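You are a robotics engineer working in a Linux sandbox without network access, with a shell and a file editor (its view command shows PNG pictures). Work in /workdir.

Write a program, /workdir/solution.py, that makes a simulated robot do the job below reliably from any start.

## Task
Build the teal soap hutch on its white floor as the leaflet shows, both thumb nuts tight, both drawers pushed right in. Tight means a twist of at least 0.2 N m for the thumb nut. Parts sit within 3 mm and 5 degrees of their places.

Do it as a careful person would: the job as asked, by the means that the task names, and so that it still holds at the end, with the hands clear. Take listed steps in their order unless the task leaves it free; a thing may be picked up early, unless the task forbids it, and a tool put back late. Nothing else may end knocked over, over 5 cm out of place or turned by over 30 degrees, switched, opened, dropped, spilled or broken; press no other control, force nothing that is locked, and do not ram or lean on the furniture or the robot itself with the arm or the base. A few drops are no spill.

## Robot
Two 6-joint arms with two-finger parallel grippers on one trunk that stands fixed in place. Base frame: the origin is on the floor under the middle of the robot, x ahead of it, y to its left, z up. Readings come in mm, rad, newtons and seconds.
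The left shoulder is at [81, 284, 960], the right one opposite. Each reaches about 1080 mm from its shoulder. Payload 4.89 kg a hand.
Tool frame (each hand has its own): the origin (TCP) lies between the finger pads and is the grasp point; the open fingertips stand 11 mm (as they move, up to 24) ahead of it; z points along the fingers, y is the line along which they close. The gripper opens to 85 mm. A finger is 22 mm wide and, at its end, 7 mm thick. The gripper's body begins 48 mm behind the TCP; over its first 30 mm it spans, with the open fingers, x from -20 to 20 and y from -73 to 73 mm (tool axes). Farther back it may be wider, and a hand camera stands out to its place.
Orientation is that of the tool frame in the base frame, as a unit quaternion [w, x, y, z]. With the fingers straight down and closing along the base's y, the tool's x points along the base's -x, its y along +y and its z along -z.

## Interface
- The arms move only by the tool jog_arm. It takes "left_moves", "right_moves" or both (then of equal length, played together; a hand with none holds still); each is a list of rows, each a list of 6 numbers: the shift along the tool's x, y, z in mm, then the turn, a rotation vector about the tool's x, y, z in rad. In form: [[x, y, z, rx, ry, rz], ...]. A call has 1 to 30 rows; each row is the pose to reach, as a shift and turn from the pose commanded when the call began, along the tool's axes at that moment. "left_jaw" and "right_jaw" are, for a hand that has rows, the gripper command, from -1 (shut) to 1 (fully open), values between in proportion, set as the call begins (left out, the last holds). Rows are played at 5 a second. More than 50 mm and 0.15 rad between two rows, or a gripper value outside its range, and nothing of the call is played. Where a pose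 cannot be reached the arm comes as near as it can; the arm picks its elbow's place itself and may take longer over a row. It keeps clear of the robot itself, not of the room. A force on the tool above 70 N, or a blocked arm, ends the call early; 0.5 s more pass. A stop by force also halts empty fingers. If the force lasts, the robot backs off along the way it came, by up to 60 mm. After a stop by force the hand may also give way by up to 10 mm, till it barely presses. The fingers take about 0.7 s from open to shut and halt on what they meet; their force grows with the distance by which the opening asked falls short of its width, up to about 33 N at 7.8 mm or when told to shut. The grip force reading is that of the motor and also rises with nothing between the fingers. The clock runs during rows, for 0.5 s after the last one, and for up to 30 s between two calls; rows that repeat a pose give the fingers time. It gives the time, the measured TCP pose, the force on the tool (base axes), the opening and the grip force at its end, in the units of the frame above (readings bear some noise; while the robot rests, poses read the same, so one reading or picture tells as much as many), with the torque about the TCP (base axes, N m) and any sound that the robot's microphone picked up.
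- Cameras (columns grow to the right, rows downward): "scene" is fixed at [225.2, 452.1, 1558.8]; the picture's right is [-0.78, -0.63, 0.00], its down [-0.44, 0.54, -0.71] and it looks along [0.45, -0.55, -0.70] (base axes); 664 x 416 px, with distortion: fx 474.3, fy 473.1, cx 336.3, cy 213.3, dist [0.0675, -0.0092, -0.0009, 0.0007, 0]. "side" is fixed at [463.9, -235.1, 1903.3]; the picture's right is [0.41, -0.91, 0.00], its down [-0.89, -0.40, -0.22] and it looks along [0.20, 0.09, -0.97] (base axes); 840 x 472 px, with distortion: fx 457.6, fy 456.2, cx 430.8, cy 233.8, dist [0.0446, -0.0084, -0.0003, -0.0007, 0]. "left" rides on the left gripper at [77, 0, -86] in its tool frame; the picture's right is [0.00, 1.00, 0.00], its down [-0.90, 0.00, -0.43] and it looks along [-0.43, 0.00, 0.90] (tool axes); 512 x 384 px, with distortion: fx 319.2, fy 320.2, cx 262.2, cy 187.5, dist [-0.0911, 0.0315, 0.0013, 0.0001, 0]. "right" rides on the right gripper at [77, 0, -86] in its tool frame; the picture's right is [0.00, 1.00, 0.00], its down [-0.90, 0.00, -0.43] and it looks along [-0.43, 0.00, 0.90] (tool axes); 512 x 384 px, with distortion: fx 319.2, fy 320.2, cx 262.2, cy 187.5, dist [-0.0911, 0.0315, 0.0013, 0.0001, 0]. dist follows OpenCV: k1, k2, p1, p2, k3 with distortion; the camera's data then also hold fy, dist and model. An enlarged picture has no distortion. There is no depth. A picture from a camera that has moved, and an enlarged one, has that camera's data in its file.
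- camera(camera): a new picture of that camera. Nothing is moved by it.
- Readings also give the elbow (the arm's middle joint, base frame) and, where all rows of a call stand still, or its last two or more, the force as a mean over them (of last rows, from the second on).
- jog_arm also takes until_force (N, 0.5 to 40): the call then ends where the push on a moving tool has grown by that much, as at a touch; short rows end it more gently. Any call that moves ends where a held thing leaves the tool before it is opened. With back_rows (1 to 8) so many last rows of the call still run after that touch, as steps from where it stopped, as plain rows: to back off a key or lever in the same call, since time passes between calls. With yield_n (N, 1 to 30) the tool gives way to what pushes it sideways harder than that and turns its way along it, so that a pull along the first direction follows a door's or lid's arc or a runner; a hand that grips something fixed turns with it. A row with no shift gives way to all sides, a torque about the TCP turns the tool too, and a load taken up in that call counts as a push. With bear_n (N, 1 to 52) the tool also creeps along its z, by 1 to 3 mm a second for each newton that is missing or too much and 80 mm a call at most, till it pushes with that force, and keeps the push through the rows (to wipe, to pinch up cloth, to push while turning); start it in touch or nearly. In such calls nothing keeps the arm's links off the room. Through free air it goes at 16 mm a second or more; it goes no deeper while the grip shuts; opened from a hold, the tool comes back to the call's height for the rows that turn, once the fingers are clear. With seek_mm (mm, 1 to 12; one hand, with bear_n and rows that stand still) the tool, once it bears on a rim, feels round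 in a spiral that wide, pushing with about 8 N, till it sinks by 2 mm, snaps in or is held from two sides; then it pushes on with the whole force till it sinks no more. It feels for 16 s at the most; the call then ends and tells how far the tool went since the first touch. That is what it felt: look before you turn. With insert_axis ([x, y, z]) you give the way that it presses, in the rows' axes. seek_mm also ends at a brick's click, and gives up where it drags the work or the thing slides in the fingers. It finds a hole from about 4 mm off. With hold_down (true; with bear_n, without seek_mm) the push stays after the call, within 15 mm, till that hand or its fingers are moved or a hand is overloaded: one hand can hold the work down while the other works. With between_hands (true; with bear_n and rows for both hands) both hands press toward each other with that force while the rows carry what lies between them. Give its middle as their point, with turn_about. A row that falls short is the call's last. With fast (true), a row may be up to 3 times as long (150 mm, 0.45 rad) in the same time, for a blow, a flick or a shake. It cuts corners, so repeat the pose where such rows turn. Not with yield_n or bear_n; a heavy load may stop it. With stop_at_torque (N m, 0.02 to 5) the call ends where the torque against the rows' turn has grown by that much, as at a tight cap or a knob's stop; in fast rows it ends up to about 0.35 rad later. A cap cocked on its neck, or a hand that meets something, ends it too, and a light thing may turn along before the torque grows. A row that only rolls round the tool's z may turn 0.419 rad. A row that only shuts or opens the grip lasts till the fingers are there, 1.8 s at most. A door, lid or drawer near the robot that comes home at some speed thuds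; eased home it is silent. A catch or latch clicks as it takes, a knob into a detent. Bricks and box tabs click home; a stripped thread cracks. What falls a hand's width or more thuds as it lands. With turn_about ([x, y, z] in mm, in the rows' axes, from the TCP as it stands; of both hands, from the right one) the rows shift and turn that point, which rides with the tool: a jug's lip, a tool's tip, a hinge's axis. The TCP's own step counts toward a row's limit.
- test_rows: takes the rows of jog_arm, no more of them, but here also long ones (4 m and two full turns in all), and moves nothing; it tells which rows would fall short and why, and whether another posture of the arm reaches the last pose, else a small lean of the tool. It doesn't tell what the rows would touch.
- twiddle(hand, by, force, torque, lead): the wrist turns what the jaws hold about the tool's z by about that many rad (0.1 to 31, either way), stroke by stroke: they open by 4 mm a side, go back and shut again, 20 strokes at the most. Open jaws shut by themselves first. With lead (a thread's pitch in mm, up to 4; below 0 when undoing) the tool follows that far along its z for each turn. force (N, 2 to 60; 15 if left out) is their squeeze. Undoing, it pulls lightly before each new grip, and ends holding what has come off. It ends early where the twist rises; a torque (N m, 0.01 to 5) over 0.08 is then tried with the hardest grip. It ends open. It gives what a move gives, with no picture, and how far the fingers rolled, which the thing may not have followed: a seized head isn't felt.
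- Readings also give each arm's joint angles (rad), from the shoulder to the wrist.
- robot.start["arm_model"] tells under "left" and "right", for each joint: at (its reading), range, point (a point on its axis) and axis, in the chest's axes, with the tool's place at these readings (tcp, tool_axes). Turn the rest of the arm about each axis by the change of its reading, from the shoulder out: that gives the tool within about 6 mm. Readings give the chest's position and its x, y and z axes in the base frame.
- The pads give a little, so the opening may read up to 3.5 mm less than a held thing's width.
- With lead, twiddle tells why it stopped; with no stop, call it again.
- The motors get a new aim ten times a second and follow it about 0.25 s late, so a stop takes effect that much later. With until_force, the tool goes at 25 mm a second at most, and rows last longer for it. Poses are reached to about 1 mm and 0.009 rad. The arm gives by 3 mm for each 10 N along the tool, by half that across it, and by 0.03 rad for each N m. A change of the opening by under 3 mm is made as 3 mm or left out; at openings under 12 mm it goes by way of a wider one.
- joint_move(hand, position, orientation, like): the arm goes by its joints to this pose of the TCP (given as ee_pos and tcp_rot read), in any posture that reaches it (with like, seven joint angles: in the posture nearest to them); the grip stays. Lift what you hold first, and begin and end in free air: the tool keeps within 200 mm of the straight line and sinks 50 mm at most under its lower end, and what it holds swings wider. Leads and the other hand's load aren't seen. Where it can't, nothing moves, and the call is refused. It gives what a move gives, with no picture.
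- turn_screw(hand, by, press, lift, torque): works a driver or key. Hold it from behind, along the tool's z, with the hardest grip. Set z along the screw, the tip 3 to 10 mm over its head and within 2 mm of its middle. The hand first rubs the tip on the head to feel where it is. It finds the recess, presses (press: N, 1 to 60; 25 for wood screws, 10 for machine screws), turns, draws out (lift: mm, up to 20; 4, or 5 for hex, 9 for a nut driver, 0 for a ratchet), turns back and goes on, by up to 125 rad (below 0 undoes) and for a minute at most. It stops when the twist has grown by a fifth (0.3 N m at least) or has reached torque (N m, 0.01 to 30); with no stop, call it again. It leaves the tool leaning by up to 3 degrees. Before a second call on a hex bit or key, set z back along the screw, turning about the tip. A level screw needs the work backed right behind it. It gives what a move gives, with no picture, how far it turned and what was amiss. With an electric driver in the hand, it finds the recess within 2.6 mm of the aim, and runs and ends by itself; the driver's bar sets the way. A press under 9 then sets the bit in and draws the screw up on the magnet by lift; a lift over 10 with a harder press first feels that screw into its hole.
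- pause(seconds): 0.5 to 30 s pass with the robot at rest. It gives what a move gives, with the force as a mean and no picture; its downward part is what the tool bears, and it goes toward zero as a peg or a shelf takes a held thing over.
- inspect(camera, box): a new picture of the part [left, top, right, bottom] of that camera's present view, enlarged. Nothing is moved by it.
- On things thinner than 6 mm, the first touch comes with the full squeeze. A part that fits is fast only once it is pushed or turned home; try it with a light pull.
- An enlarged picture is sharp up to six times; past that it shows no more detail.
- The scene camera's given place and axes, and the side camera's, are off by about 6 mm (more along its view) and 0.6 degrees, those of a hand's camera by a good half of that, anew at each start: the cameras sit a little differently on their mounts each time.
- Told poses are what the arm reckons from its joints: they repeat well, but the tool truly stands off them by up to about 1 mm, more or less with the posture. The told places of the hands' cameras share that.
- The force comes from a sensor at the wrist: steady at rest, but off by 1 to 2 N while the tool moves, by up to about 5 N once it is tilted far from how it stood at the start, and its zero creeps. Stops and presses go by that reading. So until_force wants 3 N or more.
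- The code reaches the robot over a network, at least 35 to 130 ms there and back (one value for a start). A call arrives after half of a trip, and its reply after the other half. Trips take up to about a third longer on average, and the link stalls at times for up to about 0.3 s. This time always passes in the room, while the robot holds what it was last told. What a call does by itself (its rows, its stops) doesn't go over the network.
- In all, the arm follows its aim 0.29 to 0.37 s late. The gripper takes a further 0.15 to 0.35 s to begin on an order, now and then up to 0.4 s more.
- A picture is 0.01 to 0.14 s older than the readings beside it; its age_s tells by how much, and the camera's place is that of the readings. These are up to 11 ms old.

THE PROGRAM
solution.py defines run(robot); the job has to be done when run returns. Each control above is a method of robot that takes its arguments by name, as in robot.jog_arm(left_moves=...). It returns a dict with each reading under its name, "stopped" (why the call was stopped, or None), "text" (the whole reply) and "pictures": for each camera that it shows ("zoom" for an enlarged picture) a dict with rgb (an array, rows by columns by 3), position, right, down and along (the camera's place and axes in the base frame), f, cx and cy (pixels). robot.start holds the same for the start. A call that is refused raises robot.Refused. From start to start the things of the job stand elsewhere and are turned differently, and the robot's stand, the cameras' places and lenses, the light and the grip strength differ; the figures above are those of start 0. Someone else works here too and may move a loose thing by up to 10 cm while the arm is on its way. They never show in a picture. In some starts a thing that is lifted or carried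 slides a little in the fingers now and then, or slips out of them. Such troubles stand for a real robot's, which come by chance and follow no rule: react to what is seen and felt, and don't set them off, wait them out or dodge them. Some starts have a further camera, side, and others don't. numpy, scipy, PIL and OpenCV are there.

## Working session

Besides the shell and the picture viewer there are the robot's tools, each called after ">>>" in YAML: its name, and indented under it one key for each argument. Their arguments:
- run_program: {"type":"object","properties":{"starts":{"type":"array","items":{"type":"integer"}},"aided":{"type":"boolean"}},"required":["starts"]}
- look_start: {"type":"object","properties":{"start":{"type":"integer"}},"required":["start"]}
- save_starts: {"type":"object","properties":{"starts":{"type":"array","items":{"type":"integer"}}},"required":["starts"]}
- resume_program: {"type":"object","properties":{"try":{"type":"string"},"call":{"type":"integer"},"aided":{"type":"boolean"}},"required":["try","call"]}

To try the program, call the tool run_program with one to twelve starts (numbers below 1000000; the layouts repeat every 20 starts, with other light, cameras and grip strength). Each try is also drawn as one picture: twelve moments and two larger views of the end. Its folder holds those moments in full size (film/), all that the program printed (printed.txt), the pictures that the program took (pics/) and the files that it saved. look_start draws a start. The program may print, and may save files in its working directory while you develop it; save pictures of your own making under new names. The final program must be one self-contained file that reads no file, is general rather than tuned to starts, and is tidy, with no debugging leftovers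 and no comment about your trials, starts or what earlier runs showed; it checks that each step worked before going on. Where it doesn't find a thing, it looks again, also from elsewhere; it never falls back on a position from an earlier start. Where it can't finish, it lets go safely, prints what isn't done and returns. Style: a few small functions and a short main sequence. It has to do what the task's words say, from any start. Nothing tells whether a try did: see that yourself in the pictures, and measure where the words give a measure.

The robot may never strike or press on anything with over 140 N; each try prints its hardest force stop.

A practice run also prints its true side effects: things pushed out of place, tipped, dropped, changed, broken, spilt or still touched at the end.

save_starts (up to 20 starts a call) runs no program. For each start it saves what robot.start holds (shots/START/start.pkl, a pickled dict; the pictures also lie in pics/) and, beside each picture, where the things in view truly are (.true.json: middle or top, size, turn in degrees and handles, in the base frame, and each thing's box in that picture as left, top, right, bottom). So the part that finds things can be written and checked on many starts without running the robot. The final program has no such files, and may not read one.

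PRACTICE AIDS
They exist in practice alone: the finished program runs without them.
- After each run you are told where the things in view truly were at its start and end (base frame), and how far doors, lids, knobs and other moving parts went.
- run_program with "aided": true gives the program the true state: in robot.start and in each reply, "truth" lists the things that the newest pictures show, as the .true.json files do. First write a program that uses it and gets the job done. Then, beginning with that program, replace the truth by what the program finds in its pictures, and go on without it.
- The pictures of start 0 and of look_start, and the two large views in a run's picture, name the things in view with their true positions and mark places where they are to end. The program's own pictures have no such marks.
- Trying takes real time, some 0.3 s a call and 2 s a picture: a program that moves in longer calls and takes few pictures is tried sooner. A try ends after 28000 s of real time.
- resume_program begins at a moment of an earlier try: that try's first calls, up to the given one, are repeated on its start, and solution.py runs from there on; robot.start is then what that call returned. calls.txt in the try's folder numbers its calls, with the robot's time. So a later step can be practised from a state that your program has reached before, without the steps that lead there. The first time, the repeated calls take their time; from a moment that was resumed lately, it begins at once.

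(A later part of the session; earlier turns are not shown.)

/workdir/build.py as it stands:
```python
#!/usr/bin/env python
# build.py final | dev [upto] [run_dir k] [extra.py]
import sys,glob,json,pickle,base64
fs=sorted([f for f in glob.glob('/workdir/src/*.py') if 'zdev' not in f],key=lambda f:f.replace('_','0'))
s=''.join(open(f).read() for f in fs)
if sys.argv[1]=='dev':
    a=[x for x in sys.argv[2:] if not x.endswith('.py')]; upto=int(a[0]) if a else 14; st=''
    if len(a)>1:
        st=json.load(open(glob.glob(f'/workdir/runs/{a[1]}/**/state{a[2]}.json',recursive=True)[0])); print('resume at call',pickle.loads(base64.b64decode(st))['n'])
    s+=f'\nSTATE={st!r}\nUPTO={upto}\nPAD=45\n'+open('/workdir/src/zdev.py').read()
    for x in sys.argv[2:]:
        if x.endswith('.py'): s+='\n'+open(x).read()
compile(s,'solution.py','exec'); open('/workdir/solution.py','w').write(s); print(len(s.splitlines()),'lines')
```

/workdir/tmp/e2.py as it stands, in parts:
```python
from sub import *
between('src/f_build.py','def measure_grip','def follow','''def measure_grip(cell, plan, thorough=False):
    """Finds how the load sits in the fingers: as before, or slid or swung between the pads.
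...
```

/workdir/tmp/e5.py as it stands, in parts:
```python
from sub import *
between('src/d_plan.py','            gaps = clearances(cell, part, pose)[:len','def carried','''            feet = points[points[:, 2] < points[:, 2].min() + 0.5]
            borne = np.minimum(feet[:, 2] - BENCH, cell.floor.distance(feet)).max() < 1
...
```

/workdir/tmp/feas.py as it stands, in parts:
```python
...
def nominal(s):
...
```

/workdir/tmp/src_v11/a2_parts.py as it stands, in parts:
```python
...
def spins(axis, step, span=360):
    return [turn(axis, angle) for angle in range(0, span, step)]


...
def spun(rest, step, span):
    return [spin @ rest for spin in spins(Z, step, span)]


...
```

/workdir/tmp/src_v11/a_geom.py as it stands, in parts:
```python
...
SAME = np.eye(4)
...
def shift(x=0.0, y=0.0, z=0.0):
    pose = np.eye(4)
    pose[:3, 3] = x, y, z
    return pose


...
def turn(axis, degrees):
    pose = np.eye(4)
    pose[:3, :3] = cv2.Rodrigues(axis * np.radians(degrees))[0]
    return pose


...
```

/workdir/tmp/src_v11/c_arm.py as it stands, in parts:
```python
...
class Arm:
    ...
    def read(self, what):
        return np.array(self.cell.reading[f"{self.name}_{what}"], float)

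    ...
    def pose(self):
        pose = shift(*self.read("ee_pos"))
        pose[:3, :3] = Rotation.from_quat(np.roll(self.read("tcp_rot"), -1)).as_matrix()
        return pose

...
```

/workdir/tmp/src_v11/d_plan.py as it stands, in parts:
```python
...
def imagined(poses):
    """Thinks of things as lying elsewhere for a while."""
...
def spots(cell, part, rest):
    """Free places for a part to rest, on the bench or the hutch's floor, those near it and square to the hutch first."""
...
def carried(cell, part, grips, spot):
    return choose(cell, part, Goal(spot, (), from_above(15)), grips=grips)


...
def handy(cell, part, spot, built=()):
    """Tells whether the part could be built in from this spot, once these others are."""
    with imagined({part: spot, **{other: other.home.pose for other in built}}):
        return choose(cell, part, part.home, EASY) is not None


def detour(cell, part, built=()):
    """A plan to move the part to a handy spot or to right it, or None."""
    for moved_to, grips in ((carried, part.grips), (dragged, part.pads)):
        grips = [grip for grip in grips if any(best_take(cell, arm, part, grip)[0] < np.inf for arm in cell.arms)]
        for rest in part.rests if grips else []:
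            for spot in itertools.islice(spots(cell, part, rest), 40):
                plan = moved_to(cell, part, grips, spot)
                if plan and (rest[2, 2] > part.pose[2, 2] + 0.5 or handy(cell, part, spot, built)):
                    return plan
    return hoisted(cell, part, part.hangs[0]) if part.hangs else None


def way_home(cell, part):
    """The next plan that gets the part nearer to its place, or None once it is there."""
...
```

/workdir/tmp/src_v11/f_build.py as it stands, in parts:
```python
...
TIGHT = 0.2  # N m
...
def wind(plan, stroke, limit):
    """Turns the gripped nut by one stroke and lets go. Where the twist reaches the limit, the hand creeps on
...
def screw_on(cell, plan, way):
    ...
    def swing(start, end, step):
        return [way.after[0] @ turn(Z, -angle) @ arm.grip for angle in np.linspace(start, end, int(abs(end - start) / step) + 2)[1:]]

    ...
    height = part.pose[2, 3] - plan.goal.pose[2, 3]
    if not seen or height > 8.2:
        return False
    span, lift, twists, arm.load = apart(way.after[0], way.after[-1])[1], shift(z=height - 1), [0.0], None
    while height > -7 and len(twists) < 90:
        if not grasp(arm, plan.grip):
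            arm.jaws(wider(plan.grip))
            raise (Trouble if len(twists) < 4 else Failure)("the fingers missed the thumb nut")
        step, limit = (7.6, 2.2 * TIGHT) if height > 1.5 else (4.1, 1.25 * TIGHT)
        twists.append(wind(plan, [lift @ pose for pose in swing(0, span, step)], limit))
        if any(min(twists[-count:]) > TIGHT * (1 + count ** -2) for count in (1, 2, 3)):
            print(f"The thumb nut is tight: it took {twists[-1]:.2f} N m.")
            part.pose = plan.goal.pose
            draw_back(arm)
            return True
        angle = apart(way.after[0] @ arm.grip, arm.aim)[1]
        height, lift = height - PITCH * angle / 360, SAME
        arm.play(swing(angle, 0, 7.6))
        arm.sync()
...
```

View /workdir/tmp/v.png

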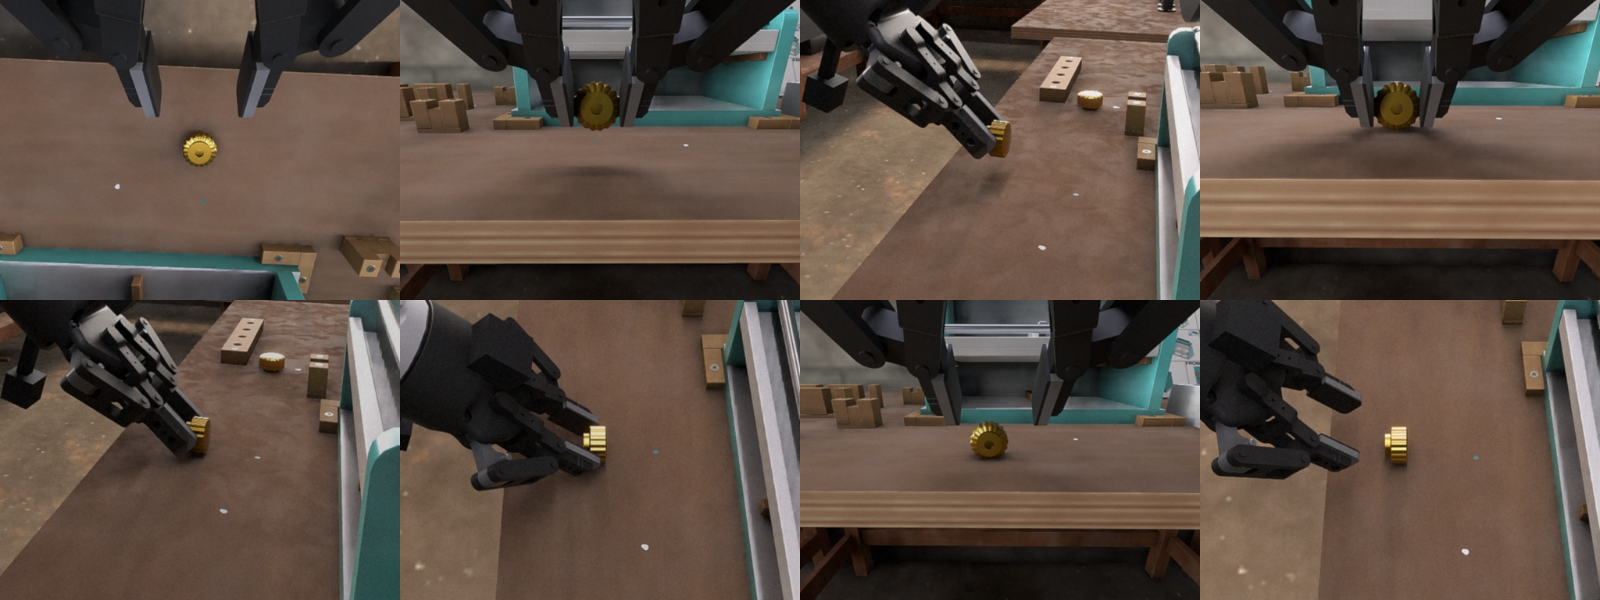

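```bash
cd /workdir; python - <<'E'
p='src/f_build.py'; s=open(p).read()
s=s.replace('''        step, limit = (7.6, 2.2 * TIGHT) if height > 1.5 else (4.1, 1.25 * TIGHT)
        twists.append(wind(plan, [lift @ pose for pose in swing(0, span, step)], limit))
        if any(min(twists[-count:]) > TIGHT * (1 + count ** -2) for count in (1, 2, 3)):''','''        step, limit = (7.6, 2.2) if height > 1.5 else (4.1, np.interp(height, (-1.5, -0.3), (0.6, 1.25)))
        twists.append(wind(plan, [lift @ pose for pose in swing(0, span, step)], float(limit * TIGHT)))
        if any(min(twists[-count:]) > TIGHT * (1 + count ** -2) for count in range(1, 6)):''')
open(p,'w').write(s)
p='src/d_plan.py'; s=open(p).read()
s=s.replace('''def detour(cell''','''def rights(cell, part, spot):
    """Tells whether the move to this spot stands the part up, or lets a further move do so."""
    if spot[2, 2] > 0.5:
        return spot[2, 2] > part.pose[2, 2] + 0.5
    with imagined({part: spot}):
        return any(carried(cell, part, part.grips, further) for rest in part.rests if rest[2, 2] > 0.5
                   for further in itertools.islice(spots(cell, part, rest), 2))


def detour(cell''',1)
s=s.replace("if plan and (rest[2, 2] > part.pose[2, 2] + 0.5 or handy(cell, part, spot, built)):","if plan and (rights(cell, part, spot) or handy(cell, part, spot, built)):")
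s=s.replace("itertools.islice(spots(cell, part, rest), 40):","itertools.islice(spots(cell, part, rest), 0, *((400, 5) if part.small and rest[2, 2] < 0.5 else (40, 1))):") if False else s
open(p,'w').write(s)
E
grep -n "rests" src/a2_parts.py | cut -c1-170; cd tmp; cat > n1.py <<'E'
from feas import *
c,parts=nominal(9)
for p in parts[:10]: p.pose=p.home.pose
n=parts[10]; n.pose=shift(680,-70,740)@n.falls[1] if sys.argv[1]=='over' else shift(642,-69,740)@n.rests[1]
t0=time.time()
for k in range(4):
    pl=way_home(c,n); print(sys.argv[1],pl.arm.name,round(pl.cost),pl.goal.pose[:3,3],pl.goal.pose[:3,2],round(time.time()-t0),flush=True)
    if pl.goal is n.home: break
    n.pose=pl.goal.pose
E
for m in over edge; do OMP_NUM_THREADS=1 timeout 45 python n1.py $m 2>&1 | tail -4 & done; wait
```

```text
34:def rests_shape():
138:    rests = [SAME]  # the ways in which it can be put on the bench
220:                alike=either_way_up(spins(Z, 15), 35), rests=[lying], sinks=DOWEL_DEPTH,
236:                alike=either_way_up(spins(Z, 180), 162.5), rests=[])
249:                alike=spins(Z, 180), rests=[shift(z=7.5)], falls=spun(shift(z=7.5), 3, 180))
269:                alike=spins(Z, 15), rests=[SAME, edgeways], falls=[SAME, over, *spun(edgeways, 30, 360)], detail=0.45)
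```

```bash
cd /workdir; python - <<'E'
p='src/a2_parts.py'; s=open(p).read()
s=s.replace("alike=spins(Z, 15), rests=[SAME, edgeways], falls=[SAME, over, *spun(edgeways, 30, 360)], detail=0.45)",
"alike=spins(Z, 15), rests=[SAME, turn(Z, 90) @ edgeways, turn(Z, -90) @ edgeways],\n                falls=[SAME, over, *spun(edgeways, 30, 360)], detail=0.45)")
open(p,'w').write(s)
E
cd tmp; sed -i 's/@n.rests\[1\]/@n.falls[2]/' n1.py; for m in over edge; do OMP_NUM_THREADS=1 timeout 50 python n1.py $m > n_$m.txt 2>&1 & done; wait; tail -n 4 n_over.txt n_edge.txt
```

```text
==> n_over.txt <==
over right 13 [643.8 -83.7 753.5] [0. 1. 0.] 38
over right 16 [ 885. -265.  938.] [0. 0. 1.] 40

==> n_edge.txt <==
```

```bash
cd /workdir; pkill -f n1.py; python build.py final; cp solution.py tmp/final_v12.py; diff tmp/final_v11.py solution.py
```

```text
1827 lines
442c442,443
<                 alike=spins(Z, 15), rests=[SAME, edgeways], falls=[SAME, over, *spun(edgeways, 30, 360)], detail=0.45)
---
>                 alike=spins(Z, 15), rests=[SAME, turn(Z, 90) @ edgeways, turn(Z, -90) @ edgeways],
>                 falls=[SAME, over, *spun(edgeways, 30, 360)], detail=0.45)
1197a1199,1207
> def rights(cell, part, spot):
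>     """Tells whether the move to this spot stands the part up, or lets a further move do so."""
>     if spot[2, 2] > 0.5:
>         return spot[2, 2] > part.pose[2, 2] + 0.5
>     with imagined({part: spot}):
>         return any(carried(cell, part, part.grips, further) for rest in part.rests if rest[2, 2] > 0.5
>                    for further in itertools.islice(spots(cell, part, rest), 2))
> 
> 
1205c1215
<                 if plan and (rest[2, 2] > part.pose[2, 2] + 0.5 or handy(cell, part, spot, built)):
---
>                 if plan and (rights(cell, part, spot) or handy(cell, part, spot, built)):
1721,1723c1731,1733
<         step, limit = (7.6, 2.2 * TIGHT) if height > 1.5 else (4.1, 1.25 * TIGHT)
<         twists.append(wind(plan, [lift @ pose for pose in swing(0, span, step)], limit))
<         if any(min(twists[-count:]) > TIGHT * (1 + count ** -2) for count in (1, 2, 3)):
---
>         step, limit = (7.6, 2.2) if height > 1.5 else (4.1, np.interp(height, (-1.5, -0.3), (0.6, 1.25)))
>         twists.append(wind(plan, [lift @ pose for pose in swing(0, span, step)], float(limit * TIGHT)))
>         if any(min(twists[-count:]) > TIGHT * (1 + count ** -2) for count in range(1, 6)):
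```

>>> run_program:
  starts: [294,300,301,306,309]

```text
start 294: the program ran to its end; ended at 1505 s after 598 calls; force stops 0; side effects: none; picture: runs/040_start294/film.png
truly, at the start (base frame, mm): hutch dowel middle [650.0, 129.0, 762.0], turned -90.0 degrees; hutch dowel middle [650.0, 93.0, 762.0], turned -90.0 degrees; hutch dowel middle [650.0, 57.0, 762.0], turned -90.0 degrees; hutch dowel middle [650.0, 21.0, 762.0], turned -90.0 degrees; left cheek middle [830.0, 66.0, 840.0], turned -90.0 degrees; right cheek middle [830.0, 4.0, 840.0], turned -90.0 degrees; back panel middle [835.0, 135.0, 826.0], turned 0.0 degrees; divided shelf middle [911.0, -592.0, 761.0], turned -92.0 degrees; token drawer middle [723.0, -526.0, 765.0], turned -86.0 degrees; token drawer middle [715.0, -721.0, 765.0], turned 178.0 degrees; gallery rod middle [845.0, -65.0, 769.0], turned 0.0 degrees; hutch roof middle [702.0, -262.0, 761.0], turned -91.0 degrees; thumb nut middle [631.0, -71.0, 748.0], turned 160.0 degrees; thumb nut middle [716.0, 65.0, 748.0], turned -179.0 degrees; hutch floor middle [850.0, -280.0, 755.0], turned -90.0 degrees
truly, at the end (base frame, mm): hutch dowel middle [795.0, -144.0, 764.0], turned -83.0 degrees; hutch dowel middle [890.0, -146.0, 763.0], turned -158.0 degrees; hutch dowel middle [795.0, -414.0, 763.0], turned -82.0 degrees; hutch dowel middle [890.0, -415.0, 762.0], turned -76.0 degrees; left cheek middle [849.0, -149.0, 853.0], turned -91.0 degrees; right cheek middle [850.0, -411.0, 853.0], turned -91.0 degrees; back panel middle [924.0, -281.0, 839.0], turned 90.0 degrees; divided shelf middle [842.0, -280.0, 839.0], turned -90.0 degrees; token drawer middle [835.0, -215.0, 783.0], turned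 -90.0 degrees; token drawer middle [835.0, -346.0, 783.0], turned -90.0 degrees; gallery rod middle [790.0, -281.0, 850.0], turned 90.0 degrees; hutch roof middle [897.0, -280.0, 944.0], turned -90.0 degrees; thumb nut middle [885.0, -415.0, 946.0], turned 35.0 degrees; thumb nut middle [884.0, -146.0, 946.0], turned -134.0 degrees
Trying again: the roof is not where it was.
The thumb nut is tight: it took 0.45 N m.
The thumb nut is tight: it took 0.38 N m.

start 300: the program ran to its end; ended at 1525 s after 641 calls; force stops 0; side effects: none; picture: runs/040_start300/film.png
truly, at the start (base frame, mm): hutch dowel middle [650.0, 279.0, 762.0], turned -90.0 degrees; hutch dowel middle [650.0, 243.0, 762.0], turned -90.0 degrees; hutch dowel middle [650.0, 207.0, 762.0], turned -90.0 degrees; hutch dowel middle [650.0, 171.0, 762.0], turned -90.0 degrees; left cheek middle [830.0, 216.0, 840.0], turned -90.0 degrees; right cheek middle [830.0, 154.0, 840.0], turned -90.0 degrees; back panel middle [835.0, 285.0, 826.0], turned 0.0 degrees; divided shelf middle [920.0, -451.0, 761.0], turned -101.0 degrees; token drawer middle [712.0, -386.0, 765.0], turned -87.0 degrees; token drawer middle [730.0, -624.0, 765.0], turned -2.0 degrees; gallery rod middle [845.0, 85.0, 769.0], turned 0.0 degrees; hutch roof middle [669.0, -140.0, 761.0], turned -91.0 degrees; thumb nut middle [684.0, 69.0, 748.0], turned -171.0 degrees; thumb nut middle [703.0, 151.0, 748.0], turned 168.0 degrees; hutch floor middle [850.0, -130.0, 755.0], turned -90.0 degrees
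truly, at the end (base frame, mm): hutch dowel middle [795.0, 5.0, 762.0], turned -113.0 degrees; hutch dowel middle [890.0, 5.0, 762.0], turned -133.0 degrees; hutch dowel middle [796.0, -264.0, 764.0], turned -62.0 degrees; hutch dowel middle [891.0, -264.0, 763.0], turned -126.0 degrees; left cheek middle [850.0, 1.0, 853.0], turned -91.0 degrees; right cheek middle [851.0, -260.0, 853.0], turned -90.0 degrees; back panel middle [925.0, -130.0, 839.0], turned 90.0 degrees; divided shelf middle [844.0, -130.0, 839.0], turned -90.0 degrees; token drawer middle [836.0, -64.0, 783.0], turned -90.0 degrees; token drawer middle [837.0, -195.0, 783.0], turned -90.0 degrees; gallery rod middle [791.0, -131.0, 850.0], turned 90.0 degrees; hutch roof middle [897.0, -130.0, 944.0], turned -90.0 degrees; thumb nut middle [886.0, -264.0, 946.0], turned -124.0 degrees; thumb nut middle [885.0, 5.0, 946.0], turned 151.0 degrees
The thumb nut is tight: it took 0.37 N m.
The thumb nut is tight: it took 0.40 N m.
Trying again: the drawer slipped out of the fingers.

start 301: the program ran to its end; ended at 1472 s after 642 calls; force stops 0; side effects: none; picture: runs/040_start301/film.png
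truly, at the start (base frame, mm): hutch dowel middle [650.0, 279.0, 762.0], turned -90.0 degrees; hutch dowel middle [650.0, 243.0, 762.0], turned -90.0 degrees; hutch dowel middle [650.0, 207.0, 762.0], turned -90.0 degrees; hutch dowel middle [650.0, 171.0, 762.0], turned -90.0 degrees; left cheek middle [830.0, 216.0, 840.0], turned -90.0 degrees; right cheek middle [830.0, 154.0, 840.0], turned -90.0 degrees; back panel middle [835.0, 285.0, 826.0], turned 0.0 degrees; divided shelf middle [910.0, -439.0, 761.0], turned -95.0 degrees; token drawer middle [702.0, -388.0, 765.0], turned -91.0 degrees; token drawer middle [701.0, -631.0, 765.0], turned -151.0 degrees; gallery rod middle [845.0, 85.0, 769.0], turned 0.0 degrees; hutch roof middle [670.0, -143.0, 761.0], turned -89.0 degrees; thumb nut middle [640.0, 78.0, 748.0], turned -66.0 degrees; thumb nut middle [696.0, 147.0, 748.0], turned 134.0 degrees; hutch floor middle [850.0, -130.0, 755.0], turned -90.0 degrees; soap hutch leaflet middle [1122.0, -393.0, 873.0], turned -91.0 degrees
truly, at the end (base frame, mm): hutch dowel middle [795.0, 6.0, 763.0], turned -127.0 degrees; hutch dowel middle [890.0, 5.0, 763.0], turned 176.0 degrees; hutch dowel middle [795.0, -264.0, 763.0], turned -15.0 degrees; hutch dowel middle [890.0, -265.0, 763.0], turned -50.0 degrees; left cheek middle [851.0, 1.0, 853.0], turned -91.0 degrees; right cheek middle [850.0, -260.0, 853.0], turned -90.0 degrees; back panel middle [925.0, -130.0, 839.0], turned 90.0 degrees; divided shelf middle [843.0, -130.0, 839.0], turned -90.0 degrees; token drawer middle [836.0, -64.0, 783.0], turned -90.0 degrees; token drawer middle [836.0, -195.0, 783.0], turned -90.0 degrees; gallery rod middle [790.0, -131.0, 850.0], turned 90.0 degrees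; hutch roof middle [898.0, -130.0, 944.0], turned -90.0 degrees; thumb nut middle [885.0, -264.0, 946.0], turned -106.0 degrees; thumb nut middle [886.0, 5.0, 946.0], turned 121.0 degrees
The thumb nut is tight: it took 0.30 N m.
The thumb nut is tight: it took 0.34 N m.

start 306: the program ran to its end; ended at 519 s after 222 calls; force stops 0; side effects: none; picture: runs/040_start306/film.png
truly, at the start (base frame, mm): hutch dowel middle [650.0, 329.0, 762.0], turned -90.0 degrees; hutch dowel middle [650.0, 293.0, 762.0], turned -90.0 degrees; hutch dowel middle [650.0, 257.0, 762.0], turned -90.0 degrees; hutch dowel middle [650.0, 221.0, 762.0], turned -90.0 degrees; left cheek middle [830.0, 266.0, 840.0], turned -90.0 degrees; right cheek middle [830.0, 204.0, 840.0], turned -90.0 degrees; back panel middle [835.0, 335.0, 826.0], turned 0.0 degrees; divided shelf middle [891.0, -376.0, 761.0], turned -91.0 degrees; token drawer middle [711.0, -325.0, 765.0], turned -90.0 degrees; token drawer middle [701.0, -510.0, 765.0], turned -175.0 degrees; gallery rod middle [845.0, 135.0, 769.0], turned 0.0 degrees; hutch roof middle [707.0, -94.0, 761.0], turned -90.0 degrees; thumb nut middle [631.0, 70.0, 748.0], turned -77.0 degrees; thumb nut middle [638.0, 121.0, 748.0], turned 119.0 degrees; hutch floor middle [850.0, -80.0, 755.0], turned -90.0 degrees
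truly, at the end (base frame, mm): hutch dowel middle [795.0, 55.0, 763.0], turned -120.0 degrees; hutch dowel middle [890.0, 55.0, 763.0], turned 165.0 degrees; hutch dowel middle [795.0, -215.0, 763.0], turned -87.0 degrees; hutch dowel middle [890.0, -215.0, 763.0], turned 160.0 degrees; left cheek middle [850.0, 51.0, 853.0], turned -90.0 degrees; right cheek middle [851.0, -211.0, 853.0], turned -90.0 degrees; back panel middle [831.0, 215.0, 783.0], turned -10.0 degrees; divided shelf middle [891.0, -376.0, 761.0], turned -91.0 degrees; token drawer middle [711.0, -325.0, 765.0], turned -90.0 degrees; token drawer middle [701.0, -510.0, 765.0], turned -175.0 degrees; gallery rod middle [845.0, 135.0, 769.0], turned 0.0 degrees; hutch roof middle [674.0, -105.0, 761.0], turned -90.0 degrees; thumb nut middle [631.0, 70.0, 748.0], turned -77.0 degrees; thumb nut middle [638.0, 121.0, 748.0], turned 119.0 degrees
Trying again: the back panel slipped out of the fingers.
Stopped: no hand gets at the back panel. Not done: back panel, shelf, rod, roof, thumb nut, thumb nut, drawer, drawer

start 309: the program ran to its end; ended at 1926 s after 742 calls; force stops 0; side effects: none; picture: runs/040_start309/film.png
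truly, at the start (base frame, mm): hutch dowel middle [650.0, 279.0, 762.0], turned -90.0 degrees; hutch dowel middle [650.0, 243.0, 762.0], turned -90.0 degrees; hutch dowel middle [650.0, 207.0, 762.0], turned -90.0 degrees; hutch dowel middle [650.0, 171.0, 762.0], turned -90.0 degrees; left cheek middle [830.0, 216.0, 840.0], turned -90.0 degrees; right cheek middle [830.0, 154.0, 840.0], turned -90.0 degrees; back panel middle [835.0, 285.0, 826.0], turned 0.0 degrees; divided shelf middle [918.0, -485.0, 761.0], turned -93.0 degrees; token drawer middle [720.0, -367.0, 765.0], turned -94.0 degrees; token drawer middle [718.0, -584.0, 765.0], turned -144.0 degrees; gallery rod middle [845.0, 85.0, 769.0], turned 0.0 degrees; hutch roof middle [696.0, -134.0, 761.0], turned -88.0 degrees; thumb nut middle [646.0, 52.0, 748.0], turned 1.0 degrees; thumb nut middle [694.0, 135.0, 748.0], turned 148.0 degrees; hutch floor middle [850.0, -130.0, 755.0], turned -90.0 degrees
truly, at the end (base frame, mm): hutch dowel middle [795.0, 5.0, 762.0], turned -144.0 degrees; hutch dowel middle [890.0, 4.0, 763.0], turned -165.0 degrees; hutch dowel middle [795.0, -265.0, 764.0], turned -39.0 degrees; hutch dowel middle [890.0, -266.0, 763.0], turned -158.0 degrees; left cheek middle [849.0, 0.0, 853.0], turned -90.0 degrees; right cheek middle [850.0, -261.0, 853.0], turned -91.0 degrees; back panel middle [924.0, -131.0, 839.0], turned 90.0 degrees; divided shelf middle [843.0, -130.0, 839.0], turned -90.0 degrees; token drawer middle [835.0, -65.0, 783.0], turned -90.0 degrees; token drawer middle [836.0, -196.0, 783.0], turned -90.0 degrees; gallery rod middle [790.0, -132.0, 850.0], turned 90.0 degrees; hutch roof middle [897.0, -130.0, 944.0], turned -90.0 degrees; thumb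 nut middle [885.0, -266.0, 946.0], turned -39.0 degrees; thumb nut middle [885.0, 4.0, 946.0], turned 148.0 degrees
Trying again: the dowel slipped out of the fingers.
Trying again: the dowel slipped out of the fingers.
Trying again: the rod slipped out of the fingers.
Trying again: the fingers missed the roof.
The thumb nut is tight: it took 0.25 N m.
The thumb nut is tight: it took 0.32 N m.
```

```bash
cd /workdir; cmp solution.py runs/040_start309/solution.py && echo "solution.py is the one last run"; grep -nE "truth|open\(|pickle|imwrite" solution.py | head
```

```text
solution.py is the one last run
```

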